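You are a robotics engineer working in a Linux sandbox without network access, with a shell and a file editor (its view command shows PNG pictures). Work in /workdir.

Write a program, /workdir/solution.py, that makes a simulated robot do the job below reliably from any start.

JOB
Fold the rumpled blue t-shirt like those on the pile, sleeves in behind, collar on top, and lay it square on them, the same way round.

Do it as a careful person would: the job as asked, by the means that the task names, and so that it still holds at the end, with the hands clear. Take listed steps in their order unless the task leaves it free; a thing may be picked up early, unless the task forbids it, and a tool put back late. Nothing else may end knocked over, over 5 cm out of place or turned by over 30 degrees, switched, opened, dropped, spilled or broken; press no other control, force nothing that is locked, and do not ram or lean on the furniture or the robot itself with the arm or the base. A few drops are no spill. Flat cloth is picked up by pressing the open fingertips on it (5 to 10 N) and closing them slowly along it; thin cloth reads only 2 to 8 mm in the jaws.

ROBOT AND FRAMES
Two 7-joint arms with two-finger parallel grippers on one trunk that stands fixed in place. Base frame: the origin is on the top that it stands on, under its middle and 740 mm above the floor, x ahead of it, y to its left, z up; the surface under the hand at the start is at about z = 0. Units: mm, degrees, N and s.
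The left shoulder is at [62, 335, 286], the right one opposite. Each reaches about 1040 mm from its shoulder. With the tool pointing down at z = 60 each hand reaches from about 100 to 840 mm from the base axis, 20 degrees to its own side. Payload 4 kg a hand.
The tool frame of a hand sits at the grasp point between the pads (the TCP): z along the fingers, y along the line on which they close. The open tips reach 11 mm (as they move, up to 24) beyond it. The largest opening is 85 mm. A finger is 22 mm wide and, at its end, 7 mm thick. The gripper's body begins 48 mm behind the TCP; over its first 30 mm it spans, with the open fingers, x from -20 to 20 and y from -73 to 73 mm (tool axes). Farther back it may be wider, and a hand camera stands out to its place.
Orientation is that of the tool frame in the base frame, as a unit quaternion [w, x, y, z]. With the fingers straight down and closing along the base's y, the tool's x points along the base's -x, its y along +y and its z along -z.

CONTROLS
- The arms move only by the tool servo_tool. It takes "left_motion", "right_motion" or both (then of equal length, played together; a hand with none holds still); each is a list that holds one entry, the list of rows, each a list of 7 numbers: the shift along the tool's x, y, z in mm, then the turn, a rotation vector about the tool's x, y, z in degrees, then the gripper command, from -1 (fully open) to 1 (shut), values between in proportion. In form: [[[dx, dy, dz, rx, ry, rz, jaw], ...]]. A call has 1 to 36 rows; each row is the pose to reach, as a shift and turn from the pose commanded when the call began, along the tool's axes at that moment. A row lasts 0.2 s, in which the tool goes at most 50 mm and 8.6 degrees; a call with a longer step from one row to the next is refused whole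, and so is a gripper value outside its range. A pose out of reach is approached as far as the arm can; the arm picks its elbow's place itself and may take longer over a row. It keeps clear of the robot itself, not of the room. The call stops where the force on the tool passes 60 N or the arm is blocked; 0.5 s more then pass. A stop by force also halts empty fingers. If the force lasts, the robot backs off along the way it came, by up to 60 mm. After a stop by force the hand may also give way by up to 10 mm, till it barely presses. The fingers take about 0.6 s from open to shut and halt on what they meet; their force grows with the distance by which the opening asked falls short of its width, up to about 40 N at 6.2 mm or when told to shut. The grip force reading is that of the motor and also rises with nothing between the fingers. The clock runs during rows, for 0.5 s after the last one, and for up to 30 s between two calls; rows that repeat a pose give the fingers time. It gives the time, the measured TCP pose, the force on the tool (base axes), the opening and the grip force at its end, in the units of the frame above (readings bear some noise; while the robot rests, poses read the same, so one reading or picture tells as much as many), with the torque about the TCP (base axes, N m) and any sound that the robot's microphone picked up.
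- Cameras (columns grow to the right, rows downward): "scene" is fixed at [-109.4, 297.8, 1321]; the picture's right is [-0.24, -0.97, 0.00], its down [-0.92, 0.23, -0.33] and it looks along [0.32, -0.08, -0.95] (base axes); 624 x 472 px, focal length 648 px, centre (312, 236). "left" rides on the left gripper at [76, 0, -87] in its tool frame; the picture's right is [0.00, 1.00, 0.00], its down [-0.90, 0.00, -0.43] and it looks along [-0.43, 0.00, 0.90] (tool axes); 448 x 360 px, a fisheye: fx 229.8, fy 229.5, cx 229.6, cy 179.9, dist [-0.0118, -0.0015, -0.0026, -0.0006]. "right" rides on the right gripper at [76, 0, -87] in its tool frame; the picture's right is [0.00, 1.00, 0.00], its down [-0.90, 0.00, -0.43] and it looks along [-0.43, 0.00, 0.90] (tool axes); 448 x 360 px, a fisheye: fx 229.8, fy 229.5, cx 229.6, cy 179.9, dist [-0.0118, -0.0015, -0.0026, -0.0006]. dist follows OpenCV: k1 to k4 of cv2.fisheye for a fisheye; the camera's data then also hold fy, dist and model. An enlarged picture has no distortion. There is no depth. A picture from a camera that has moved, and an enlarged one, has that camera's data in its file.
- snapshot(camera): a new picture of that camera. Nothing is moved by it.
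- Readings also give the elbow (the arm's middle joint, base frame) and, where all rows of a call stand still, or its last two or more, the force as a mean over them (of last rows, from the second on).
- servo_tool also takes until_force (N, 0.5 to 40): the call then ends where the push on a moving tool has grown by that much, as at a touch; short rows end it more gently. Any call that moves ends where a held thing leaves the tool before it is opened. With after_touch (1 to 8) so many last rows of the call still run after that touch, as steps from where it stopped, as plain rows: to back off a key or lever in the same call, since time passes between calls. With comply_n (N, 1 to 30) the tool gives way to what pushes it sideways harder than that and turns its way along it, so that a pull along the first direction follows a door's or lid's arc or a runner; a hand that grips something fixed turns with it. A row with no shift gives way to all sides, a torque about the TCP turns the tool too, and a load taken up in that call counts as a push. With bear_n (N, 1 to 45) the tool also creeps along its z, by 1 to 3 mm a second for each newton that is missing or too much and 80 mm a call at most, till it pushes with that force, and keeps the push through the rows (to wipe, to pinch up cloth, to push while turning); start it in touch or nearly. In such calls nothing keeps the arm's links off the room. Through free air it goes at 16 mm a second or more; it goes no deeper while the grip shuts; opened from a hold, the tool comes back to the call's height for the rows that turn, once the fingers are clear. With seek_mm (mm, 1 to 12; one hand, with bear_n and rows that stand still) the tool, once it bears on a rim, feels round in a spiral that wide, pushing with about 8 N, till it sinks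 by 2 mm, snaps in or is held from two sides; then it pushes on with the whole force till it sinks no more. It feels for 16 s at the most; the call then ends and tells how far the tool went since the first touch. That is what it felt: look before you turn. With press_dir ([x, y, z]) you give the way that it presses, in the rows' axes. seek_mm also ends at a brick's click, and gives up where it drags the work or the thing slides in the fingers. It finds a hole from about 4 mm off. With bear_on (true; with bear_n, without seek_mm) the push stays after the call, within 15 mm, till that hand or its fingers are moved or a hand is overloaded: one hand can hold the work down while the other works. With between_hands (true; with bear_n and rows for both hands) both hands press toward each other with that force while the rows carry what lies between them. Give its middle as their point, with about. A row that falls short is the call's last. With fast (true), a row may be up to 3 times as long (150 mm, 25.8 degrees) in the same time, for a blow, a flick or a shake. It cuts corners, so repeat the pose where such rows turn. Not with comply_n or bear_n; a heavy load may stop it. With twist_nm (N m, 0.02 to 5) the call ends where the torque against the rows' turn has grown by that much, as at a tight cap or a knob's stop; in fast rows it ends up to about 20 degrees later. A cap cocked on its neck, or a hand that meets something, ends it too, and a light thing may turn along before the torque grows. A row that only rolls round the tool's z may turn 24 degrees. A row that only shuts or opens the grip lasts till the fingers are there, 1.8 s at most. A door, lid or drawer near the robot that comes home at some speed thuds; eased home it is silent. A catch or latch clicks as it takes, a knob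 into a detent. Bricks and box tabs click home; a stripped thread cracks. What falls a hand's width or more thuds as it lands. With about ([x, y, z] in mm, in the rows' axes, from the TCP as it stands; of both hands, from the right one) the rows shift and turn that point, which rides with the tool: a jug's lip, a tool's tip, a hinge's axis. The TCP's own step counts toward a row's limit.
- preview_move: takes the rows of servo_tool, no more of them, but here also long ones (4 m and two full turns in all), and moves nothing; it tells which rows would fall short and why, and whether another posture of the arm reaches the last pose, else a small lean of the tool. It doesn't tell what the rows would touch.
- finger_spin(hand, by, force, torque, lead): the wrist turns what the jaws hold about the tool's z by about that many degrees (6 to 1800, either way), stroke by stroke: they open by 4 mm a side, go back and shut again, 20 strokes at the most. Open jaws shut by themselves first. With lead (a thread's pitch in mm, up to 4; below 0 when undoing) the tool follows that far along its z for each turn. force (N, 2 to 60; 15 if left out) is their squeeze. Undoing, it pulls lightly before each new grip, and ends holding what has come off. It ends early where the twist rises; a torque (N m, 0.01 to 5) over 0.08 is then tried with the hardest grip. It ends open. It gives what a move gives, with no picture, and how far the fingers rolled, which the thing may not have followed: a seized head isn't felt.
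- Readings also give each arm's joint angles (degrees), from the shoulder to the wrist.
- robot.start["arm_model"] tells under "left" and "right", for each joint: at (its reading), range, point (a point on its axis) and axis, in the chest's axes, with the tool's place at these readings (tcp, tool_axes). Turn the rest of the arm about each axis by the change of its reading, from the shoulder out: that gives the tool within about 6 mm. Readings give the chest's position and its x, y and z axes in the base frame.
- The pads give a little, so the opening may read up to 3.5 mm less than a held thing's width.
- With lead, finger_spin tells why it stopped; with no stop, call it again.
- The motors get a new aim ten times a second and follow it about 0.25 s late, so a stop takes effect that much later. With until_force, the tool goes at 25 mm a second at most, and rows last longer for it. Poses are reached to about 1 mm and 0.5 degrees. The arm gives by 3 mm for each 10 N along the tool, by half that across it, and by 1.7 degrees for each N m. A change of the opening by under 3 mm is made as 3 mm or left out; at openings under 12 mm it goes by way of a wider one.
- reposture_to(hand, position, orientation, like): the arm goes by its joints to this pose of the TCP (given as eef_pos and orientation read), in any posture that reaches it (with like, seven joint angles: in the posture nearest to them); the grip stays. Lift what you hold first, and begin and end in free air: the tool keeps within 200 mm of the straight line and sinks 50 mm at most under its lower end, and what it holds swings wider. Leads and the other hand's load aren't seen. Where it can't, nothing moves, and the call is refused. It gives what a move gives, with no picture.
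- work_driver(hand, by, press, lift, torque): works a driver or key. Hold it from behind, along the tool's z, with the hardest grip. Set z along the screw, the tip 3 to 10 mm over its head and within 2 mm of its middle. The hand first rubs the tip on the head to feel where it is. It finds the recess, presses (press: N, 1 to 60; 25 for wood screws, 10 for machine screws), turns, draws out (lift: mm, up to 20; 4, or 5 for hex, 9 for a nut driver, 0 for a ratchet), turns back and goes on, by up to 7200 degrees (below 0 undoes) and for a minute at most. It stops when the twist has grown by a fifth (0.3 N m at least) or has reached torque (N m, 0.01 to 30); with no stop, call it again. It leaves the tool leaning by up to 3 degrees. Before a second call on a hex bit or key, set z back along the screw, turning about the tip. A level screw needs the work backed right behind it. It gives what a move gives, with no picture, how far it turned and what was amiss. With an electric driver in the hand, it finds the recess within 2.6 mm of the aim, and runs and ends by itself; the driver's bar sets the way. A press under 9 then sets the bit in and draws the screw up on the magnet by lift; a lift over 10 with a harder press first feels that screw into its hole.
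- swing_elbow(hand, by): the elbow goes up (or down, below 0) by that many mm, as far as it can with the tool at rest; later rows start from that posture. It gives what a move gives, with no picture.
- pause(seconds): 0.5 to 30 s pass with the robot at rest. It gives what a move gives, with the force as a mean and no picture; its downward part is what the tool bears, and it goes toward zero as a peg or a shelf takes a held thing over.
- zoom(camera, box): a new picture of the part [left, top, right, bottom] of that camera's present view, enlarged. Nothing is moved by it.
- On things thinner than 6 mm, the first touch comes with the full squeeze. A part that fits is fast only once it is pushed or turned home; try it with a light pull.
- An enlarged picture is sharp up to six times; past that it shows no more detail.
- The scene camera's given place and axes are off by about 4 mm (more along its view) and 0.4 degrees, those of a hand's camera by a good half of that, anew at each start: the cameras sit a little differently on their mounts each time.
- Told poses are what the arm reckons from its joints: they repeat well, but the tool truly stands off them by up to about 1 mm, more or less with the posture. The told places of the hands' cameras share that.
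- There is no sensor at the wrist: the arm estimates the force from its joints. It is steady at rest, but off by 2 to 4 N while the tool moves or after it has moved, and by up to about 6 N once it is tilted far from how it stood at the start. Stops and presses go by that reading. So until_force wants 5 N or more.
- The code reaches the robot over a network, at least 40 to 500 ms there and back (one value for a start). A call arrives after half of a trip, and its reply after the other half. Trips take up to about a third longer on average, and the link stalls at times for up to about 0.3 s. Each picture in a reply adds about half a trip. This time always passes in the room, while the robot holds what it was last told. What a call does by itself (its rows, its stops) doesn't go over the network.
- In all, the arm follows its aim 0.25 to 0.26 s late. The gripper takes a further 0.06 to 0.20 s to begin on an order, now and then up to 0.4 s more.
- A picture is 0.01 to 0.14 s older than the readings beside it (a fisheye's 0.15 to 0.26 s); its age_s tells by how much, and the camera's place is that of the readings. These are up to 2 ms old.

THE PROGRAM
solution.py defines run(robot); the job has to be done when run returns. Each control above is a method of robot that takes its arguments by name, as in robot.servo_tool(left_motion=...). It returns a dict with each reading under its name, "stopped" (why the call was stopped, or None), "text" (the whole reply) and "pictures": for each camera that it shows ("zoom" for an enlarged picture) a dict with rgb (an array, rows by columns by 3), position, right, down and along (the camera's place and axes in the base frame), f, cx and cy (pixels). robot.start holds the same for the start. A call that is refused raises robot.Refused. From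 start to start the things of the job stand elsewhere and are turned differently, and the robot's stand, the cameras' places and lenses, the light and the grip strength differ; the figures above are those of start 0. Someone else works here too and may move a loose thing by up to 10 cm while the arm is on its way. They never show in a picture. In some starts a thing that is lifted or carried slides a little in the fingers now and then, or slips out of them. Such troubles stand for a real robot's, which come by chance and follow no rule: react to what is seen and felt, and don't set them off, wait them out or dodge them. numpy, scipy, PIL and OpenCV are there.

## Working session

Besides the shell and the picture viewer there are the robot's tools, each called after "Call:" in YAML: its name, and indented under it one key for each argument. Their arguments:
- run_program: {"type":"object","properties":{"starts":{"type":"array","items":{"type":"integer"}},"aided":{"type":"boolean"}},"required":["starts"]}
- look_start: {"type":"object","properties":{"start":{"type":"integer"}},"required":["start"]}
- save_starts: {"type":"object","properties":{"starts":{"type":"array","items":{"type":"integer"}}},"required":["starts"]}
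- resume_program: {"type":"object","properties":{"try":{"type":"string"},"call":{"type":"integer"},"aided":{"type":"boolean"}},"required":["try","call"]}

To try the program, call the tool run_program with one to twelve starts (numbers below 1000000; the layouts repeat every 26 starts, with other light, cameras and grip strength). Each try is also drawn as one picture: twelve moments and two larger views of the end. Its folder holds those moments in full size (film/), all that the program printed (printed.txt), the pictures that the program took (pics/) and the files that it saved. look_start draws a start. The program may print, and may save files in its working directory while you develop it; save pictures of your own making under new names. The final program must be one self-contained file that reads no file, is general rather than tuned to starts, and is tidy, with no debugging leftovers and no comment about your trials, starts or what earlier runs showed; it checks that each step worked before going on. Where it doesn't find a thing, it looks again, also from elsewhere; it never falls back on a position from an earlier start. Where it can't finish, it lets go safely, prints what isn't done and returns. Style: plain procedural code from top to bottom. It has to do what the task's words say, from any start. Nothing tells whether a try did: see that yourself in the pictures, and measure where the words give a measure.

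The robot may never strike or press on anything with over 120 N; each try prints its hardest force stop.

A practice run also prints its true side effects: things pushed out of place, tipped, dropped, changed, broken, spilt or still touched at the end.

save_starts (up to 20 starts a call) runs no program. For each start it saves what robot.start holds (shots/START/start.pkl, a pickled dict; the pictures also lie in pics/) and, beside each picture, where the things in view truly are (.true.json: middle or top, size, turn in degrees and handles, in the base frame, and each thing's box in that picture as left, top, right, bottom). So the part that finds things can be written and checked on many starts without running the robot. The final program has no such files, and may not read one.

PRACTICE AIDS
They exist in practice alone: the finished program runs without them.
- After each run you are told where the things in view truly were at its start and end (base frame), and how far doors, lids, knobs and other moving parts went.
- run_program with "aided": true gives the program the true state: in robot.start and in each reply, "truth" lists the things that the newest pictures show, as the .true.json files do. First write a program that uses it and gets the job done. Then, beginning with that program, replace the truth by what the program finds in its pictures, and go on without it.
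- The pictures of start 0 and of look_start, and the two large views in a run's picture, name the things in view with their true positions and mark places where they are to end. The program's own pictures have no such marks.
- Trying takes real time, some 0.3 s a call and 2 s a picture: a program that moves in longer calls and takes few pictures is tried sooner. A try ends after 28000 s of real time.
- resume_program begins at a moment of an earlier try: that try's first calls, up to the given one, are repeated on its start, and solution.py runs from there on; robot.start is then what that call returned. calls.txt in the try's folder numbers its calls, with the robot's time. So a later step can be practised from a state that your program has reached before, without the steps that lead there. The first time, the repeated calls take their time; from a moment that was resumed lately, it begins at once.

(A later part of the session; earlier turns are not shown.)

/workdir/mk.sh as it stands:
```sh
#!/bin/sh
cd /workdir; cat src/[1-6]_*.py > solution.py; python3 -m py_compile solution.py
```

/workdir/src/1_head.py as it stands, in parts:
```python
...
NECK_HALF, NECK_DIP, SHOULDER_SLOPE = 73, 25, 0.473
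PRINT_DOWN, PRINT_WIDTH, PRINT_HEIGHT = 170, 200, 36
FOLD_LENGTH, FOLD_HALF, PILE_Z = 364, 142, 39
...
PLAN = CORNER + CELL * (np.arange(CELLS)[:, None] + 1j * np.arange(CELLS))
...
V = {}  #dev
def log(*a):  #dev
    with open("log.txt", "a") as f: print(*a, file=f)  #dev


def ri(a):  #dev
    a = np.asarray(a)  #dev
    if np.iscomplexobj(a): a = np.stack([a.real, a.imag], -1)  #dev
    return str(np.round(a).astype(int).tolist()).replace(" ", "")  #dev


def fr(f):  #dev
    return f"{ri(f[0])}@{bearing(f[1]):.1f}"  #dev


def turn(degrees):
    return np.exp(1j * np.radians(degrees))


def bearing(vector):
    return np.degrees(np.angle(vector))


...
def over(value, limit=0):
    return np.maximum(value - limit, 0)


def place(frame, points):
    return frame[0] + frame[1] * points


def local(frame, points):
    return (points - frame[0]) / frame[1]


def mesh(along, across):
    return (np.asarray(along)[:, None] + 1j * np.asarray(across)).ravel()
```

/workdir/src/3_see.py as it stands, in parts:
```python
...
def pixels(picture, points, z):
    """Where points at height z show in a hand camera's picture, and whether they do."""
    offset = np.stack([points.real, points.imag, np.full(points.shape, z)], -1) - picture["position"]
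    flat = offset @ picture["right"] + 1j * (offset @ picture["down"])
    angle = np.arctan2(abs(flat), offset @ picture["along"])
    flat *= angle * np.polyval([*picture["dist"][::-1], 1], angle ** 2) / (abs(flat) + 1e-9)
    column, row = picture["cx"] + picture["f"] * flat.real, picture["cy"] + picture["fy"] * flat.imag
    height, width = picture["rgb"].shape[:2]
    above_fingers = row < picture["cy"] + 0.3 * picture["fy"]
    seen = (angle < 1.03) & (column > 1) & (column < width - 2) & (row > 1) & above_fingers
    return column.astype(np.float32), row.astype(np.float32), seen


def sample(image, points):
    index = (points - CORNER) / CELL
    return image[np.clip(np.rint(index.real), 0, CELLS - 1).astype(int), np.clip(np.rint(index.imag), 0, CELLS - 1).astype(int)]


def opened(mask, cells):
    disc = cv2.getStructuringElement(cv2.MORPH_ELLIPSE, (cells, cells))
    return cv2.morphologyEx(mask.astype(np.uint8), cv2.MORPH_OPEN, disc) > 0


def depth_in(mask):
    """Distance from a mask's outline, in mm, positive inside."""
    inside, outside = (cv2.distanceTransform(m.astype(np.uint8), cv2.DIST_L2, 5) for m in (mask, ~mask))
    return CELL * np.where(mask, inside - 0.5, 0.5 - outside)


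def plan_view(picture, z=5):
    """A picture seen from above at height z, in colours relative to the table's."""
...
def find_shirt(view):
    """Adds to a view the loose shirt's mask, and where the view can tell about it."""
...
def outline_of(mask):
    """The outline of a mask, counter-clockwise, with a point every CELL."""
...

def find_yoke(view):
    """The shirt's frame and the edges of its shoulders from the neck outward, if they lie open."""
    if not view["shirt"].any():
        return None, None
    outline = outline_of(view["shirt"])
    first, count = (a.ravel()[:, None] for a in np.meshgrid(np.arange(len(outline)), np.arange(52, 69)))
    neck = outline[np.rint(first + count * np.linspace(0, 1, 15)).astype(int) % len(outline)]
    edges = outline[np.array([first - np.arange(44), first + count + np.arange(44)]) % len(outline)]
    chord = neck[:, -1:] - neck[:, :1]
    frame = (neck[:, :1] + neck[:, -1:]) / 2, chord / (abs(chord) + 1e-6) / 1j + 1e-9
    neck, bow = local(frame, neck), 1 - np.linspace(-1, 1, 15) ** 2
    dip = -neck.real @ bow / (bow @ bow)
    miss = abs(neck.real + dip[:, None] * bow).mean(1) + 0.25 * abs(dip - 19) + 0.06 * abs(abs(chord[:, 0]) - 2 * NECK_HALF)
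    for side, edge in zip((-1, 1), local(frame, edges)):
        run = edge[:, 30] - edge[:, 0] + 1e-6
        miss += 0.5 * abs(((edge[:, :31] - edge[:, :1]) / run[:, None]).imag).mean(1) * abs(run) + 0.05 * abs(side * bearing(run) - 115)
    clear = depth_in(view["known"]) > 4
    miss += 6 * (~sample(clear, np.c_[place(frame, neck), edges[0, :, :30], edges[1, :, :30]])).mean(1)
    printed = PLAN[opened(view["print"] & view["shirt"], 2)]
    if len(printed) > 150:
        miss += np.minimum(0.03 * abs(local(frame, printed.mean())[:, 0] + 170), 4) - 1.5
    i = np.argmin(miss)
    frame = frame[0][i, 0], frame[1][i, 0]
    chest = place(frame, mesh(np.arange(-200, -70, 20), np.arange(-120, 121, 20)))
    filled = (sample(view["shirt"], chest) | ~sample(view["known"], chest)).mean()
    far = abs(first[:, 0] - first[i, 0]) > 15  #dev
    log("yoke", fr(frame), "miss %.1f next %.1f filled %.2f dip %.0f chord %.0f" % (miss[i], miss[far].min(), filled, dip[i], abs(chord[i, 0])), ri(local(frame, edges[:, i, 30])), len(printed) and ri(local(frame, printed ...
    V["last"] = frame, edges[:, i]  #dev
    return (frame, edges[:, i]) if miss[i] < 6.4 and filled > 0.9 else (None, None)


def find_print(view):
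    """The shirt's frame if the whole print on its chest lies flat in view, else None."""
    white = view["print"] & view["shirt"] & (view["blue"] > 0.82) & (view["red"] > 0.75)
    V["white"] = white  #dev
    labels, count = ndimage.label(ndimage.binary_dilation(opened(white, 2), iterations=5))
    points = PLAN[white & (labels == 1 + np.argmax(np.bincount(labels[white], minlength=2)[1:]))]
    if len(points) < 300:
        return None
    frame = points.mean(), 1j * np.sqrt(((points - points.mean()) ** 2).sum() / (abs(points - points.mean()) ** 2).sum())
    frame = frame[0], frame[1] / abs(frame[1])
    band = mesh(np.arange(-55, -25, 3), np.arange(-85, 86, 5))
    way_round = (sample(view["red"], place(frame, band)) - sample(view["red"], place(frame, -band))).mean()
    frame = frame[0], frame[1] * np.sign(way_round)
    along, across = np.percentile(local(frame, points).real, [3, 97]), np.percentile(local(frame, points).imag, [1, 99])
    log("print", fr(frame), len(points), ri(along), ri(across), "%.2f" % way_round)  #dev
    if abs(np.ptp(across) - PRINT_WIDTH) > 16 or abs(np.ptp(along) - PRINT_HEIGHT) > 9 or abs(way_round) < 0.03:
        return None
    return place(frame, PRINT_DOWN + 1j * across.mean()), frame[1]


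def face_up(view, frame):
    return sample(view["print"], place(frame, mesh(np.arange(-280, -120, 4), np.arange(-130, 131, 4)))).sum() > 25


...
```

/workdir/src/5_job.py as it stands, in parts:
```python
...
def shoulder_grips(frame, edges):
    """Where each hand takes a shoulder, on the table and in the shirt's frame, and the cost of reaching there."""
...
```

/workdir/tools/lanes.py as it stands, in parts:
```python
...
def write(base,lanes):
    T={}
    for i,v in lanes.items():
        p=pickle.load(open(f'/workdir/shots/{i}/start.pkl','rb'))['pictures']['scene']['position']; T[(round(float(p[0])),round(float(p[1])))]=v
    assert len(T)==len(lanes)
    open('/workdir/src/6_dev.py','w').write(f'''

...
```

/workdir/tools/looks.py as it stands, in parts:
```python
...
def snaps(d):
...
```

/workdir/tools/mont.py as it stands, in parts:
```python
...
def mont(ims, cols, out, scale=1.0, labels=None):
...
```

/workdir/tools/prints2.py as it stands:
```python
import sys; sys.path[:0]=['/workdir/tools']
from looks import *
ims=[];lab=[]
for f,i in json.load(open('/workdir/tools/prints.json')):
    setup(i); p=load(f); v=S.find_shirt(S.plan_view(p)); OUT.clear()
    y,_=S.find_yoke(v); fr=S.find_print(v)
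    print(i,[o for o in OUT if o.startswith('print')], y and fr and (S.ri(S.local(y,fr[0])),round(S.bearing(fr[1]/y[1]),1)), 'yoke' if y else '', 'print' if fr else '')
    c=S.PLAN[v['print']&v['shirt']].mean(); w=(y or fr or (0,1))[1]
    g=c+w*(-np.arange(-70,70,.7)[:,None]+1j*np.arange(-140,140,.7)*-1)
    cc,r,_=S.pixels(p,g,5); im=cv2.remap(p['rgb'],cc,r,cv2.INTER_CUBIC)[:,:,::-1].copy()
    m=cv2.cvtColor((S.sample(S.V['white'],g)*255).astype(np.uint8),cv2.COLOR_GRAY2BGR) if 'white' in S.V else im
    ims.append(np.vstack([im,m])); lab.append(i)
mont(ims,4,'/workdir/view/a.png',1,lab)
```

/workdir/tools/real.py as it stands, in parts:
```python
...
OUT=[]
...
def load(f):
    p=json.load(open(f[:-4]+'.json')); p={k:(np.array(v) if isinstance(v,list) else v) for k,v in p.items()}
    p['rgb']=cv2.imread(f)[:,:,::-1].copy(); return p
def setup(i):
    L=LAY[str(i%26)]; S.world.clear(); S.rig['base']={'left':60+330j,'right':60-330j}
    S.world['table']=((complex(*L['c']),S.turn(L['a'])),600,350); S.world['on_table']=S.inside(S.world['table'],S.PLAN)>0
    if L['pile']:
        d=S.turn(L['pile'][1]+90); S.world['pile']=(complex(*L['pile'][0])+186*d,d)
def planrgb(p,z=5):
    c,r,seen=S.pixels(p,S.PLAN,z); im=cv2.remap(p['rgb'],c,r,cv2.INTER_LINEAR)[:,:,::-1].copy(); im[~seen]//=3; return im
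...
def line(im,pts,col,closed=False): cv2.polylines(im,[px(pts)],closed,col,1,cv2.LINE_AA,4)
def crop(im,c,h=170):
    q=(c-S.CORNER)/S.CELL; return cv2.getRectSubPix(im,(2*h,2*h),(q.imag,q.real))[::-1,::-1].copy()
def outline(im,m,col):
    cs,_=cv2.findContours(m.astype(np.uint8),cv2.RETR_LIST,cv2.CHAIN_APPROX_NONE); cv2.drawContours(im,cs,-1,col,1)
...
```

View /workdir/view/a.png

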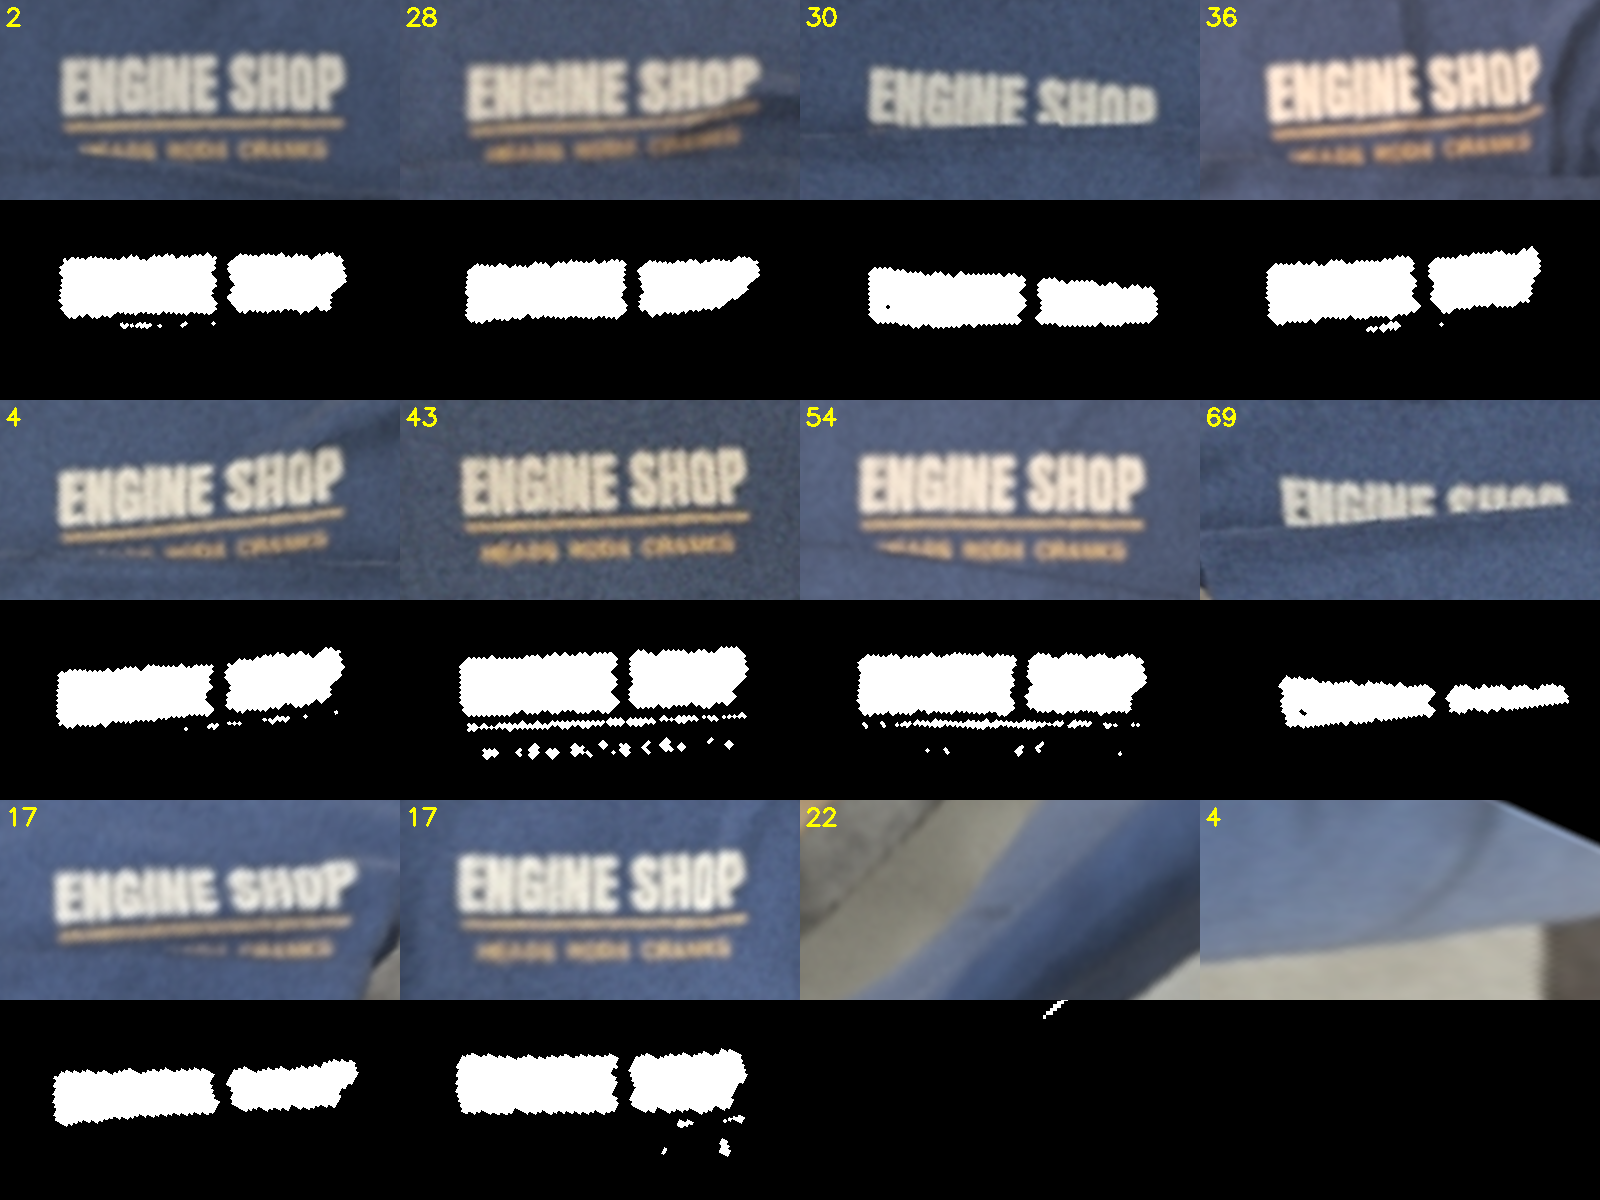

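```bash
cd /workdir; python3 - <<'E'
import re
s=open('src/3_see.py').read()
a=s.index('def find_print'); b=s.index('def face_up')
s=s[:a]+'''def find_print(view, mask):
    """The frame of the shirt within mask, if the whole print on its chest lies flat in view."""
    white = opened(view["print"] & mask & (view["blue"] > 0.82) & (view["red"] > 0.75), 5)
    V["white"] = white  #dev
    labels, count = ndimage.label(ndimage.binary_dilation(white, iterations=5))
    points = PLAN[white & (labels == 1 + np.argmax(np.bincount(labels[white], minlength=2)[1:]))]
    if len(points) < 300:
        return None
    frame = points.mean(), 1j * turn(bearing(((points - points.mean()) ** 2).sum()) / 2)
    band = mesh(np.arange(-55, -25, 3), np.arange(-85, 86, 5))
    way_round = (sample(view["red"], place(frame, band)) - sample(view["red"], place(frame, -band))).mean()
    frame = frame[0], frame[1] * np.copysign(1, way_round)
    columns = np.arange(-88, 89, 2.0)
    upper = sample(white, place(frame, np.arange(0, 35, 0.5) + 1j * columns[:, None])).sum(1) / 2
    whole = upper > 0.7 * np.median(upper)
    frame = frame[0], frame[1] * turn(-np.degrees(np.polyfit(columns[whole], upper[whole], 1)[0]) if whole.sum() > 9 else 0)
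    points = local(frame, points)
    along, across = np.percentile(points.real, [2, 98]), np.percentile(points.imag, [0.5, 99.5])
    log("print", fr(frame), len(points), ri(along), ri(across), "%.2f" % way_round)  #dev
    if abs(np.ptp(across) - PRINT_WIDTH) > 18 or abs(np.ptp(along) - PRINT_HEIGHT) > 9 or abs(way_round) < 0.03:
        return None
    return place(frame, PRINT_DOWN + 1j * across.mean()), frame[1]


'''+s[b:]
open('src/3_see.py','w').write(s)
s=open('src/1_head.py').read().replace('170, 200, 36','168, 196, 38'); open('src/1_head.py','w').write(s)
E
sed -i 's/S.find_print(v)/S.find_print(v,v["shirt"])/' tools/prints2.py; ./mk.sh; python3 tools/prints2.py; grep -h -A0 "^heap\|^tail\|^taut\|^spread\|^yoke" runs/008_start{1,7,8,2}/log.txt | cut -c1-110
```

```text
2 ['print [454,-264]@141.5 1154 [-19,19] [-101,94] 0.25'] ('[2,3]', np.float64(0.7)) yoke print
28 ['print [416,-262]@141.8 1085 [-19,18] [-106,94] 0.16'] ('[2,1]', np.float64(1.3)) yoke print
30 ['print [467,-502]@44.2 996 [-18,17] [-91,107] 0.00'] None yoke 
36 ['print [434,-274]@139.4 1080 [-19,18] [-98,90] 0.21'] ('[-2,0]', np.float64(3.1)) yoke print
4 ['print [433,-287]@141.8 1061 [-18,18] [-103,94] 0.15'] ('[13,21]', np.float64(4.4)) yoke print
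43 ['print [420,-320]@136.7 1162 [-19,19] [-102,95] 0.31'] ('[-4,2]', np.float64(1.9)) yoke print
54 ['print [427,-291]@140.3 1174 [-20,19] [-101,95] 0.26'] ('[3,3]', np.float64(-0.2)) yoke print
69 ['print [487,-531]@41.4 642 [-16,12] [-81,115] 0.00'] None yoke 
17 ['print [517,-164]@120.0 959 [-17,15] [-111,96] 0.05'] ('[11,5]', np.float64(1.0)) yoke print
17 ['print [361,-164]@118.7 1162 [-19,19] [-101,97] 0.27'] None  print
22 [] None  
4 [] None  
yoke [244,-17]@47.7 miss 13.2 next 14.3 filled 0.78 dip 9 chord 143 [[-39,-128],[-61,108]] 0
heap right [173,-102]
--
tail top 430 tail 315
--
tail top 780 tail 322
--
spread [652,-438]@-27.0 1 cost 94
--
taut 688
--
yoke [580,-105]@115.8 miss 8.5 next 12.8 filled 0.88 dip 5 chord 133 [[-40,-127],[-35,130]] 0
--
tail top 780 tail 270
--
spread [294,-340]@-134.0 -1 cost 120
--
taut 684
--
yoke [264,-235]@-132.9 miss 8.7 next 10.1 filled 0.96 dip 3 chord 144 [[4,-147],[-1,144]] 0
--
yoke [300,-24]@27.3 miss 13.7 next 14.2 filled 0.79 dip 9 chord 146 [[-44,-124],[-60,110]] 0
heap right [203,-75]
--
tail top 430 tail 329
--
tail top 780 tail 299
--
spread [666,-430]@-26.0 1 cost 89
--
taut 671
--
yoke [694,-101]@84.4 miss 12.6 next 14.1 filled 0.79 dip -8 chord 126 [[-46,-122],[-38,126]] 0
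--
tail top 780 tail 298
--
spread [666,-428]@-26.0 1 cost 146
--
taut 688
--
yoke [385,-682]@-153.8 miss 11.8 next 15.8 filled 0.66 dip 19 chord 125 [[-9,-137],[-56,90]] 0
--
yoke [312,-29]@35.7 miss 13.0 next 14.7 filled 0.79 dip 10 chord 145 [[-40,-127],[-62,109]] 0
heap right [224,-96]
--
tail top 430 tail 338
--
tail top 780 tail 270
--
spread [228,-280]@-146.5 -1 cost 92
--
taut 736
--
yoke [296,73]@78.3 miss 6.6 next 7.7 filled 0.93 dip 12 chord 126 [[-33,-129],[-25,131]] 0
--
tail top 780 tail 383
--
spread [256,-300]@-144.5 -1 cost 219
--
taut 840
--
yoke [647,-177]@16.6 miss 8.3 next 8.3 filled 1.00 dip 3 chord 137 [[-43,-129],[-12,142]] 0
--
yoke [375,-295]@48.7 miss 13.9 next 13.9 filled 0.76 dip -2 chord 121 [[-41,-122],[-43,116]] 0
heap right [326,-381]
--
tail top 430 tail 388
--
tail top 780 tail 306
--
spread [156,-456]@-160.0 -1 cost 120
--
taut 689
--
yoke [262,-561]@-158.5 miss 8.1 next 8.6 filled 0.91 dip 3 chord 144 [[3,-147],[-1,147]] 0
--
tail top 780 tail 341
--
spread [160,-456]@-160.0 -1 cost 120
--
taut 779
--
yoke [314,-189]@73.1 miss 4.9 next 8.1 filled 0.96 dip 15 chord 131 [[-34,-131],[-35,130]] 0
```

```bash
cd /workdir; python3 tools/looks.py 008 1 1 7 8 11 12 13 22 25 2 4 17; ls exp
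```

```text
e1.py
e2.py
e3.py
lib.py
```

View /workdir/view/a.png

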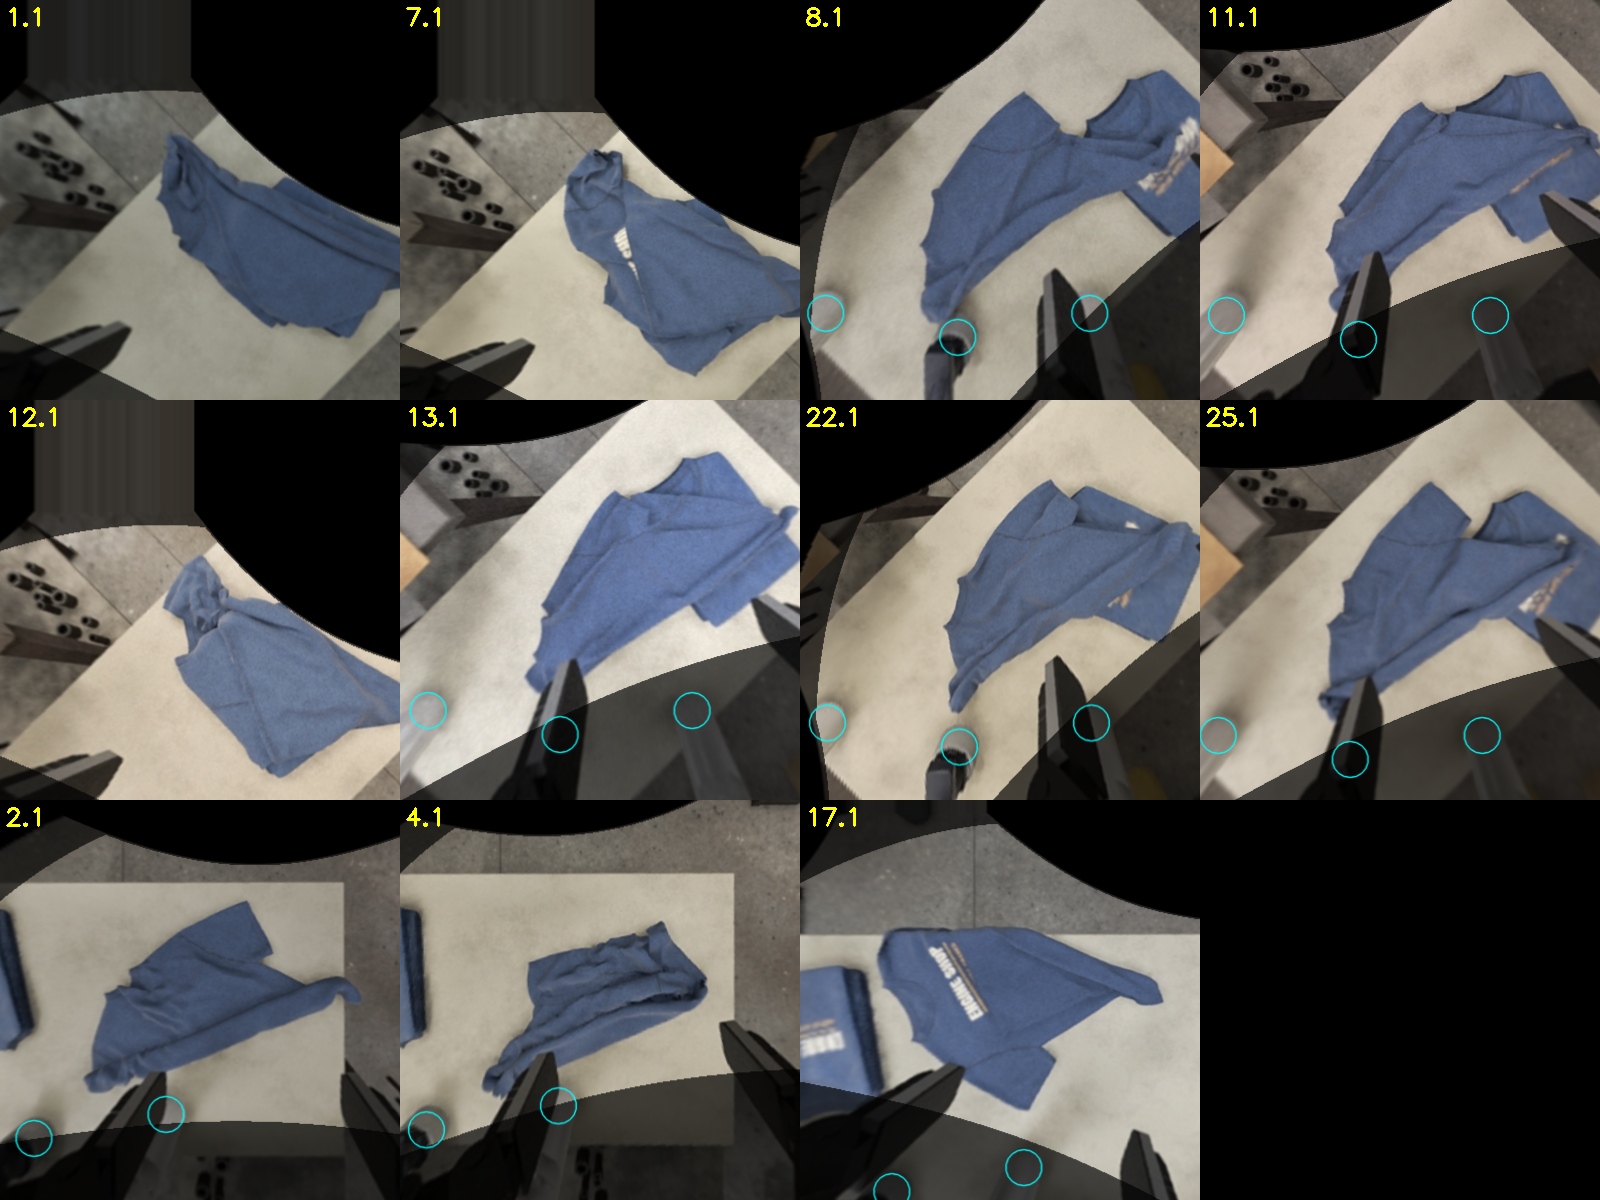

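```bash
cd /workdir; grep -n "" exp/e3.py | sed -n 1,140p | cut -c1-200; python3 - <<'E'
import sys; sys.path[:0]=['/workdir/tools']
from looks import *
for i in (1,7,8,11,12,13,22,25,2,4,17):
    ys=[s for s in snaps(f'/workdir/runs/008_start{i}') if s[2].startswith('yoke') and s[1]!='scene']
    for k in range(1,len(ys)):
        setup(i); v=S.find_shirt(S.plan_view(load(ys[k][0]))); OUT.clear(); f,e=S.find_yoke(v)
        if f: S.shoulder_grips(f,e)
        print(i,k,OUT)
E
```

```text
1:KEYS=[19.8,449.7,464.2,135.6,594.8,378.2,332.2,146.9,204.8,140.6,385.8,138.1]
2:def pinch(targets,mode,extra=None):
3:    # targets: hand -> (xy, closing direction)
4:    o={0:85,1:50,2:50}[mode]; zt={85:11,50:20}[o]
5:    up={h:(at(p,110),near_yaw(h,p,d+90),jaw(o)) for h,(p,d) in targets.items()}
6:    move({**up,'step':90},{h:(at(p,zt+14),) for h,(p,d) in targets.items()},{**{h:(at(p,zt+(2 if mode<2 else 0)),) for h,(p,d) in targets.items()},'step':10},tag='down')
7:    if mode<2:
8:        for h in targets: move({h:(),'n':3},{h:(None,None,1),'n':7},tag='pinch',bear_n=7)
9:    else:
10:        move({**{h:(at(p,23),None,jaw(20)) for h,(p,d) in targets.items()},'n':3},{**{h:(at(p,24),None,1) for h,(p,d) in targets.items()},'n':3},tag='pinch')
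11:def tail(pic,d,z=4):
12:    xs,ys=np.meshgrid(np.arange(130,640,3.),np.arange(-600,-15,3.),indexing='ij')
13:    uv=project(pic,np.stack([xs,ys,xs*0+z],-1)).astype(np.float32)
14:    im=cv2.remap(pic['rgb'],uv[...,0],uv[...,1],cv2.INTER_LINEAR).astype(float)
15:    m=((im[...,2]-im[...,0])/(im.sum(-1)+30)>0.08).astype(np.uint8)
16:    m=cv2.morphologyEx(m,cv2.MORPH_OPEN,np.ones((3,3)))
17:    n,lab,st,_=cv2.connectedComponentsWithStats(m); m=lab==1+np.argmax(st[1:,4])
18:    P=np.stack([xs[m],ys[m]],1); s=P@unit(d)[:2]
19:    return P[s>s.max()-40].mean(0)
20:def main(robot):
21:    lane=int(np.argmin(np.abs(np.array(KEYS)-robot.start['pictures']['scene']['position'][0]))); mode=lane%3; log('lane',lane)
22:    c=np.array([t for t in robot.start['truth'] if t['name']=='blue t-shirt'][0]['centre'])
23:    repost('left',[400,80,330],-60); repost('right',at(c,250),0)
24:    move({'right':(at(c,[100,85,112,100][lane//3]),)},{'right':(None,None,1),'n':3},tag='grab')
25:    move({'right':(at(c,250),)},{'right':([400,-200,620],),'step':80},{'right':([400,-170,430],),'step':80},{'right':([400,-460,170],)},tag='lift+lay')
26:    p=tail(snap('left'),90); snap('scene'); log('tail',ri(p))
27:    pinch({'left':(p,0 if lane%2 else 90)},mode)
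28:    move({'right':(None,None,-1),'n':3,'left':(at(p,80),)},{'right':([380,-560,400],),'left':(at(p,300),),'step':70},{'left':([470,-300,800],),'right':([330,-560,350],-90),'step':70},{'n':2},tag='l
29:    snap('right')
30:    move({'left':([380,-40,500],)},tag='lay')
31:    move({'right':([420,-430,330],-90)},tag='look')
32:    p=tail(snap('right'),-75); snap('scene'); log('tail',ri(p))
33:    pinch({'right':(p,15 if lane%2 else 105)},mode)
34:    move({'right':(at(p,150),)},{'right':([260,-600,570],),'left':([260,-20,570],),'step':70},tag='raise')
35:    for k in range(8):
36:        w=310+12*k
37:        r=move({'right':([260,-310-w,570],),'left':([260,-310+w,570],)},{'n':1},tag='stretch')
38:        if (r['right_contact_force'][1]-r['left_contact_force'][1])/2>5: break
39:    snap('scene')
40:    move({'right':([200,-380-w,470],),'left':([200,-380+w,470],)},{'right':([610,-380-w,60],),'left':([610,-380+w,60],)},{'left':(None,None,-1),'right':(None,None,-1),'n':3},{'right':([560,-700,330
41:    snap('scene')
42:    move({'right':([480,-380,450],0),'step':90},tag='look'); snap('right')
1 1 ['yoke [580,-104]@115.8 miss 8.5 next 13.0 filled 0.88 dip 5 chord 133 [[-40,-127],[-36,132]] 0']
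1 2 ['yoke [262,-233]@-132.5 miss 9.2 next 10.0 filled 0.95 dip 3 chord 144 [[2,-147],[-1,143]] 0']
7 1 ['yoke [693,-101]@84.8 miss 12.6 next 14.0 filled 0.80 dip -8 chord 126 [[-46,-122],[-38,126]] 0']
7 2 ['yoke [689,-174]@110.4 miss 21.9 next 24.4 filled 0.89 dip 10 chord 123 [[-70,-63],[-50,63]] 0']
8 1 ['yoke [298,72]@78.3 miss 6.6 next 7.7 filled 0.95 dip 12 chord 131 [[-35,-131],[-25,134]] 0']
8 2 ['yoke [646,-176]@16.5 miss 8.3 next 8.5 filled 1.00 dip 2 chord 137 [[-41,-129],[-13,142]] 0']
11 1 ['yoke [460,-40]@57.3 miss 8.9 next 9.5 filled 1.00 dip 0 chord 147 [[-15,-146],[2,148]] 0']
11 2 ['yoke [213,-224]@-130.5 miss 9.6 next 12.6 filled 0.66 dip -1 chord 130 [[-8,-139],[-17,135]] 0']
12 1 ['yoke [771,-237]@-50.3 miss 19.1 next 20.9 filled 0.70 dip 8 chord 148 [[-75,-75],[-66,79]] [-60,-70]']
12 2 ['yoke [219,-178]@154.3 miss 7.6 next 7.8 filled 1.00 dip -1 chord 145 [[-6,-147],[-3,147]] [-408,-160]']
13 1 ['yoke [467,-38]@61.1 miss 8.1 next 8.2 filled 1.00 dip -0 chord 145 [[-10,-147],[-1,147]] 0']
13 2 ['yoke [344,-573]@-155.3 miss 7.0 next 15.8 filled 0.86 dip 23 chord 145 [[-25,-137],[3,135]] 0']
22 1 ['yoke [358,13]@75.5 miss 7.9 next 8.3 filled 0.93 dip 10 chord 125 [[-33,-127],[-35,128]] 0']
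22 2 ['yoke [356,15]@73.4 miss 6.5 next 7.5 filled 0.92 dip 10 chord 127 [[-32,-129],[-38,127]] 0']
22 3 ['yoke [752,-196]@-18.6 miss 9.4 next 9.6 filled 0.58 dip 0 chord 147 [[-11,-147],[-65,108]] [-110,-22]']
25 1 ['yoke [501,-31]@55.7 miss 7.8 next 8.0 filled 1.00 dip 3 chord 146 [[-10,-147],[-39,135]] 0']
25 2 ['yoke [300,-277]@172.0 miss 8.4 next 9.6 filled 1.00 dip -2 chord 147 [[-6,-148],[-8,148]] 0']
2 1 ['yoke [262,-561]@-158.5 miss 8.1 next 8.6 filled 0.91 dip 3 chord 144 [[3,-147],[-1,147]] 0']
2 2 ['yoke [314,-189]@72.9 miss 4.9 next 8.1 filled 0.96 dip 14 chord 131 [[-34,-131],[-35,130]] 0', 'shoulders cost [86,80]']
4 1 ['yoke [219,-468]@-156.8 miss 7.5 next 8.4 filled 1.00 dip 1 chord 145 [[-2,-147],[-1,147]] 0']
4 2 ['yoke [309,-329]@38.2 miss 7.7 next 8.8 filled 0.74 dip 19 chord 146 [[12,-147],[0,148]] 0']
17 1 ['yoke [448,-22]@119.0 miss 1.5 next 10.5 filled 1.00 dip 17 chord 146 [[-21,-144],[-27,141]] [-162,2]', 'shoulders cost [0,173]']
17 2 ['yoke [424,-272]@-58.0 miss 8.1 next 8.4 filled 1.00 dip -1 chord 145 [[0,-147],[-3,147]] [-114,8]']
```

```bash
cd /workdir; cat > tools/yk.py <<'E'
import sys; sys.path[:0]=['/workdir/tools']
from looks import *
ims=[];lab=[]
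for a in sys.argv[1:]:
    run,i,k=a.split('.'); i=int(i)
    ys=[s for s in snaps(f'/workdir/runs/{run}_start{i}') if s[2].startswith('yoke') and s[1]!='scene']
    setup(i); p=load(ys[int(k)][0]); v=S.find_shirt(S.plan_view(p)); OUT.clear(); f,e=S.find_yoke(v); fr,ed=S.V['last']; print(a,OUT)
    im=planrgb(p); outline(im,v['shirt'],(0,255,0))
    for e in ed: line(im,e,(0,255,255) if f else (0,0,255))
    ims.append(cv2.resize(crop(im,S.PLAN[v['shirt']].mean(),160),None,fx=1.6,fy=1.6,interpolation=cv2.INTER_CUBIC)); lab.append(a)
mont(ims,3,'/workdir/view/a.png',1,lab)
E
python3 tools/yk.py 008.8.1 008.11.1 008.13.1 008.22.1 008.25.1 008.22.2
```

```text
008.8.1 ['yoke [298,72]@78.3 miss 6.6 next 7.7 filled 0.95 dip 12 chord 131 [[-35,-131],[-25,134]] 0']
008.11.1 ['yoke [460,-40]@57.3 miss 8.9 next 9.5 filled 1.00 dip 0 chord 147 [[-15,-146],[2,148]] 0']
008.13.1 ['yoke [467,-38]@61.1 miss 8.1 next 8.2 filled 1.00 dip -0 chord 145 [[-10,-147],[-1,147]] 0']
008.22.1 ['yoke [358,13]@75.5 miss 7.9 next 8.3 filled 0.93 dip 10 chord 125 [[-33,-127],[-35,128]] 0']
008.25.1 ['yoke [501,-31]@55.7 miss 7.8 next 8.0 filled 1.00 dip 3 chord 146 [[-10,-147],[-39,135]] 0']
008.22.2 ['yoke [356,15]@73.4 miss 6.5 next 7.5 filled 0.92 dip 10 chord 127 [[-32,-129],[-38,127]] 0']
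```

View /workdir/view/a.png

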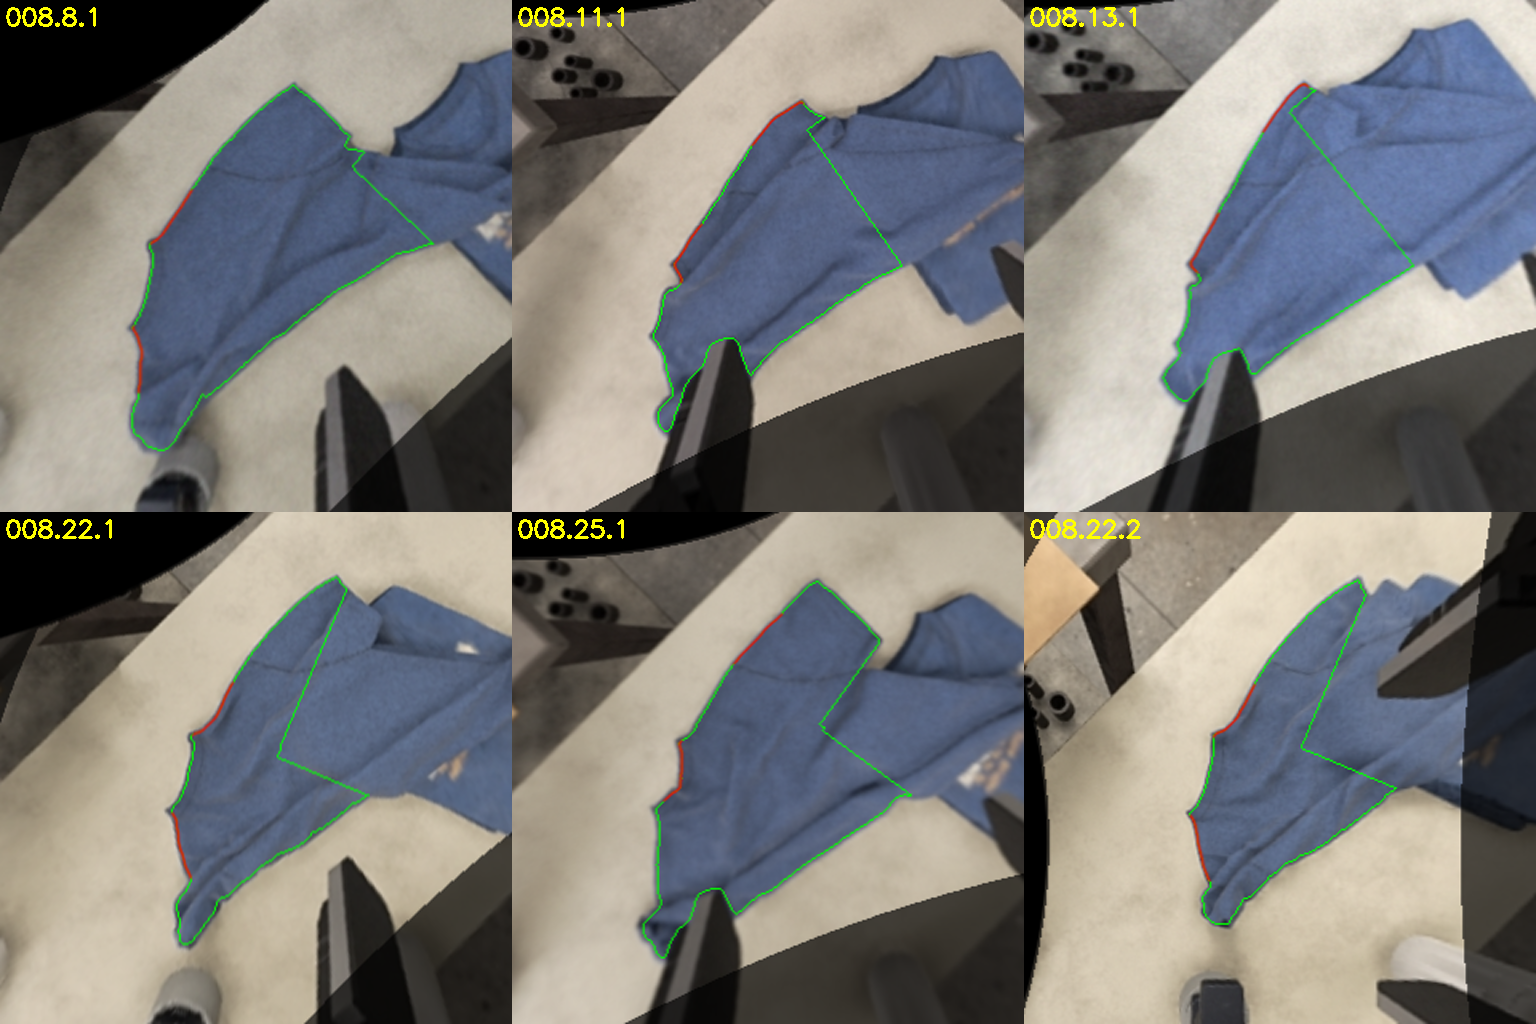

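```bash
cd /workdir; python3 - <<'E'
s=open('src/3_see.py').read()
s=s.replace('''    above_fingers = row < picture["cy"] + 0.3 * picture["fy"]
    seen = (angle < 1.03) & (column > 1) & (column < width - 2) & (row > 1) & above_fingers
''','''    fingers = (flat.imag > 0.34) | (abs(abs(flat.real) - 0.39) < 0.6 * flat.imag - 0.01) & (flat.imag > 0.1)
    seen = (angle < 1.03) & (column > 1) & (column < width - 2) & (row > 1) & ~fingers
''')
a=s.index('def find_yoke'); b=s.index('def find_print')
s=s[:a]+'''def find_yoke(view):
    """The shirt's frame and the edges of its shoulders from the neck outward, if they lie open.

    The neck is a hollow between two corners of the outline, with a straight edge beyond each.
    """
    if not view["shirt"].any():
        return None, None
    outline = outline_of(view["shirt"])
    first, count = (a.ravel()[:, None] for a in np.meshgrid(np.arange(len(outline)), np.arange(36, 69)))
    neck = outline[np.rint(first + count * np.linspace(0, 1, 15)).astype(int) % len(outline)]
    edges = outline[np.array([first - np.arange(110), first + count + np.arange(110)]) % len(outline)]
    chord = neck[:, -1:] - neck[:, :1]
    frame = (neck[:, :1] + neck[:, -1:]) / 2, chord / (abs(chord) + 1e-6) / 1j + 1e-9
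    neck, bow = local(frame, neck), 1 - np.linspace(-1, 1, 15) ** 2
    dip = -neck.real @ bow / (bow @ bow)
    miss = 0.6 * abs(neck.real + dip[:, None] * bow).mean(1) + 0.2 * abs(dip - 18) + 0.035 * abs(abs(chord[:, 0]) - 2 * NECK_HALF)
    corner = bearing((np.roll(outline, -6) - outline) / (outline - np.roll(outline, 6) + 1e-6))
    smooth = []
    for side, edge, end in zip((-1, 1), local(frame, edges), (first, first + count)):
        run = edge[:, 26] - edge[:, 0] + 1e-6
        miss += 0.4 * abs(((edge[:, :27] - edge[:, :1]) / run[:, None]).imag).mean(1) * abs(run) + 0.04 * abs(side * bearing(run) - 115)
        miss += 0.1 * over(38, corner[end[:, 0] % len(outline)])
        smooth.append((abs(corner[(end + side * np.arange(10, 110)) % len(outline)]) < 18).mean(1))
    miss += 8 * (1 - np.maximum(*smooth))
    clear = depth_in(view["known"]) > 4
    miss += 6 * (~sample(clear, np.c_[place(frame, neck), edges[0, :, :30], edges[1, :, :30]])).mean(1)
    printed = PLAN[opened(view["print"] & view["shirt"], 2)]
    if len(printed) > 150:
        miss += np.minimum(0.03 * abs(local(frame, printed.mean())[:, 0] + PRINT_DOWN), 4) - 1.5
    i = np.argmin(miss)
    frame = frame[0][i, 0], frame[1][i, 0]
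    chest = place(frame, mesh(np.arange(-150, -50, 20), np.arange(-100, 101, 20)))
    filled = (sample(view["shirt"], chest) | ~sample(view["known"], chest)).mean()
    far = abs(first[:, 0] - first[i, 0]) > 30  #dev
    log("yoke", fr(frame), "miss %.1f next %.1f filled %.2f dip %.0f chord %.0f" % (miss[i], miss[far].min(), filled, dip[i], abs(chord[i, 0])), ri(local(frame, edges[:, i, 30])), len(printed) and ri(local(frame, printed.mean())))  #dev
    V["last"] = frame, edges[:, i, :44]  #dev
    return (frame, edges[:, i]) if miss[i] < 7.5 and filled > 0.85 else (None, None)


'''+s[b:]
open('src/3_see.py','w').write(s)
E
./mk.sh; cat > tools/yk2.py <<'E'
import sys; sys.path[:0]=['/workdir/tools']
from looks import *
fs=[]
for d in sorted(glob.glob('/workdir/runs/007_start*')): fs.append((sorted(glob.glob(d+'/pics/*_right.png'))[-1],int(d.split('start')[1]),'7.'+d.split('start')[1]))
for run in sys.argv[1:]:
  for d in sorted(glob.glob(f'/workdir/runs/{run}_start*')):
    i=int(d.split('start')[1]); ys=[s for s in snaps(d) if s[2].startswith('yoke') and s[1]!='scene']
    fs+=[(ys[k][0],i,f'{int(run)}.{i}.{k}') for k in range(1,len(ys))]
ims=[];lab=[]
for f,i,n in fs:
    setup(i); p=load(f); v=S.find_shirt(S.plan_view(p)); OUT.clear(); y,e=S.find_yoke(v)
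    if not OUT: continue
    fr,ed=S.V['last']; im=planrgb(p)
    for e in ed: line(im,e,(0,255,0) if y else (0,0,255))
    ims.append(crop(im,S.PLAN[v['shirt']].mean(),160)); w=OUT[0].split(); lab.append(f'{n} {w[3]} {w[5]}')
mont(ims,7,'/workdir/view/a.png',0.85,lab)
E
python3 tools/yk2.py 008
```

```text
(no output)
```

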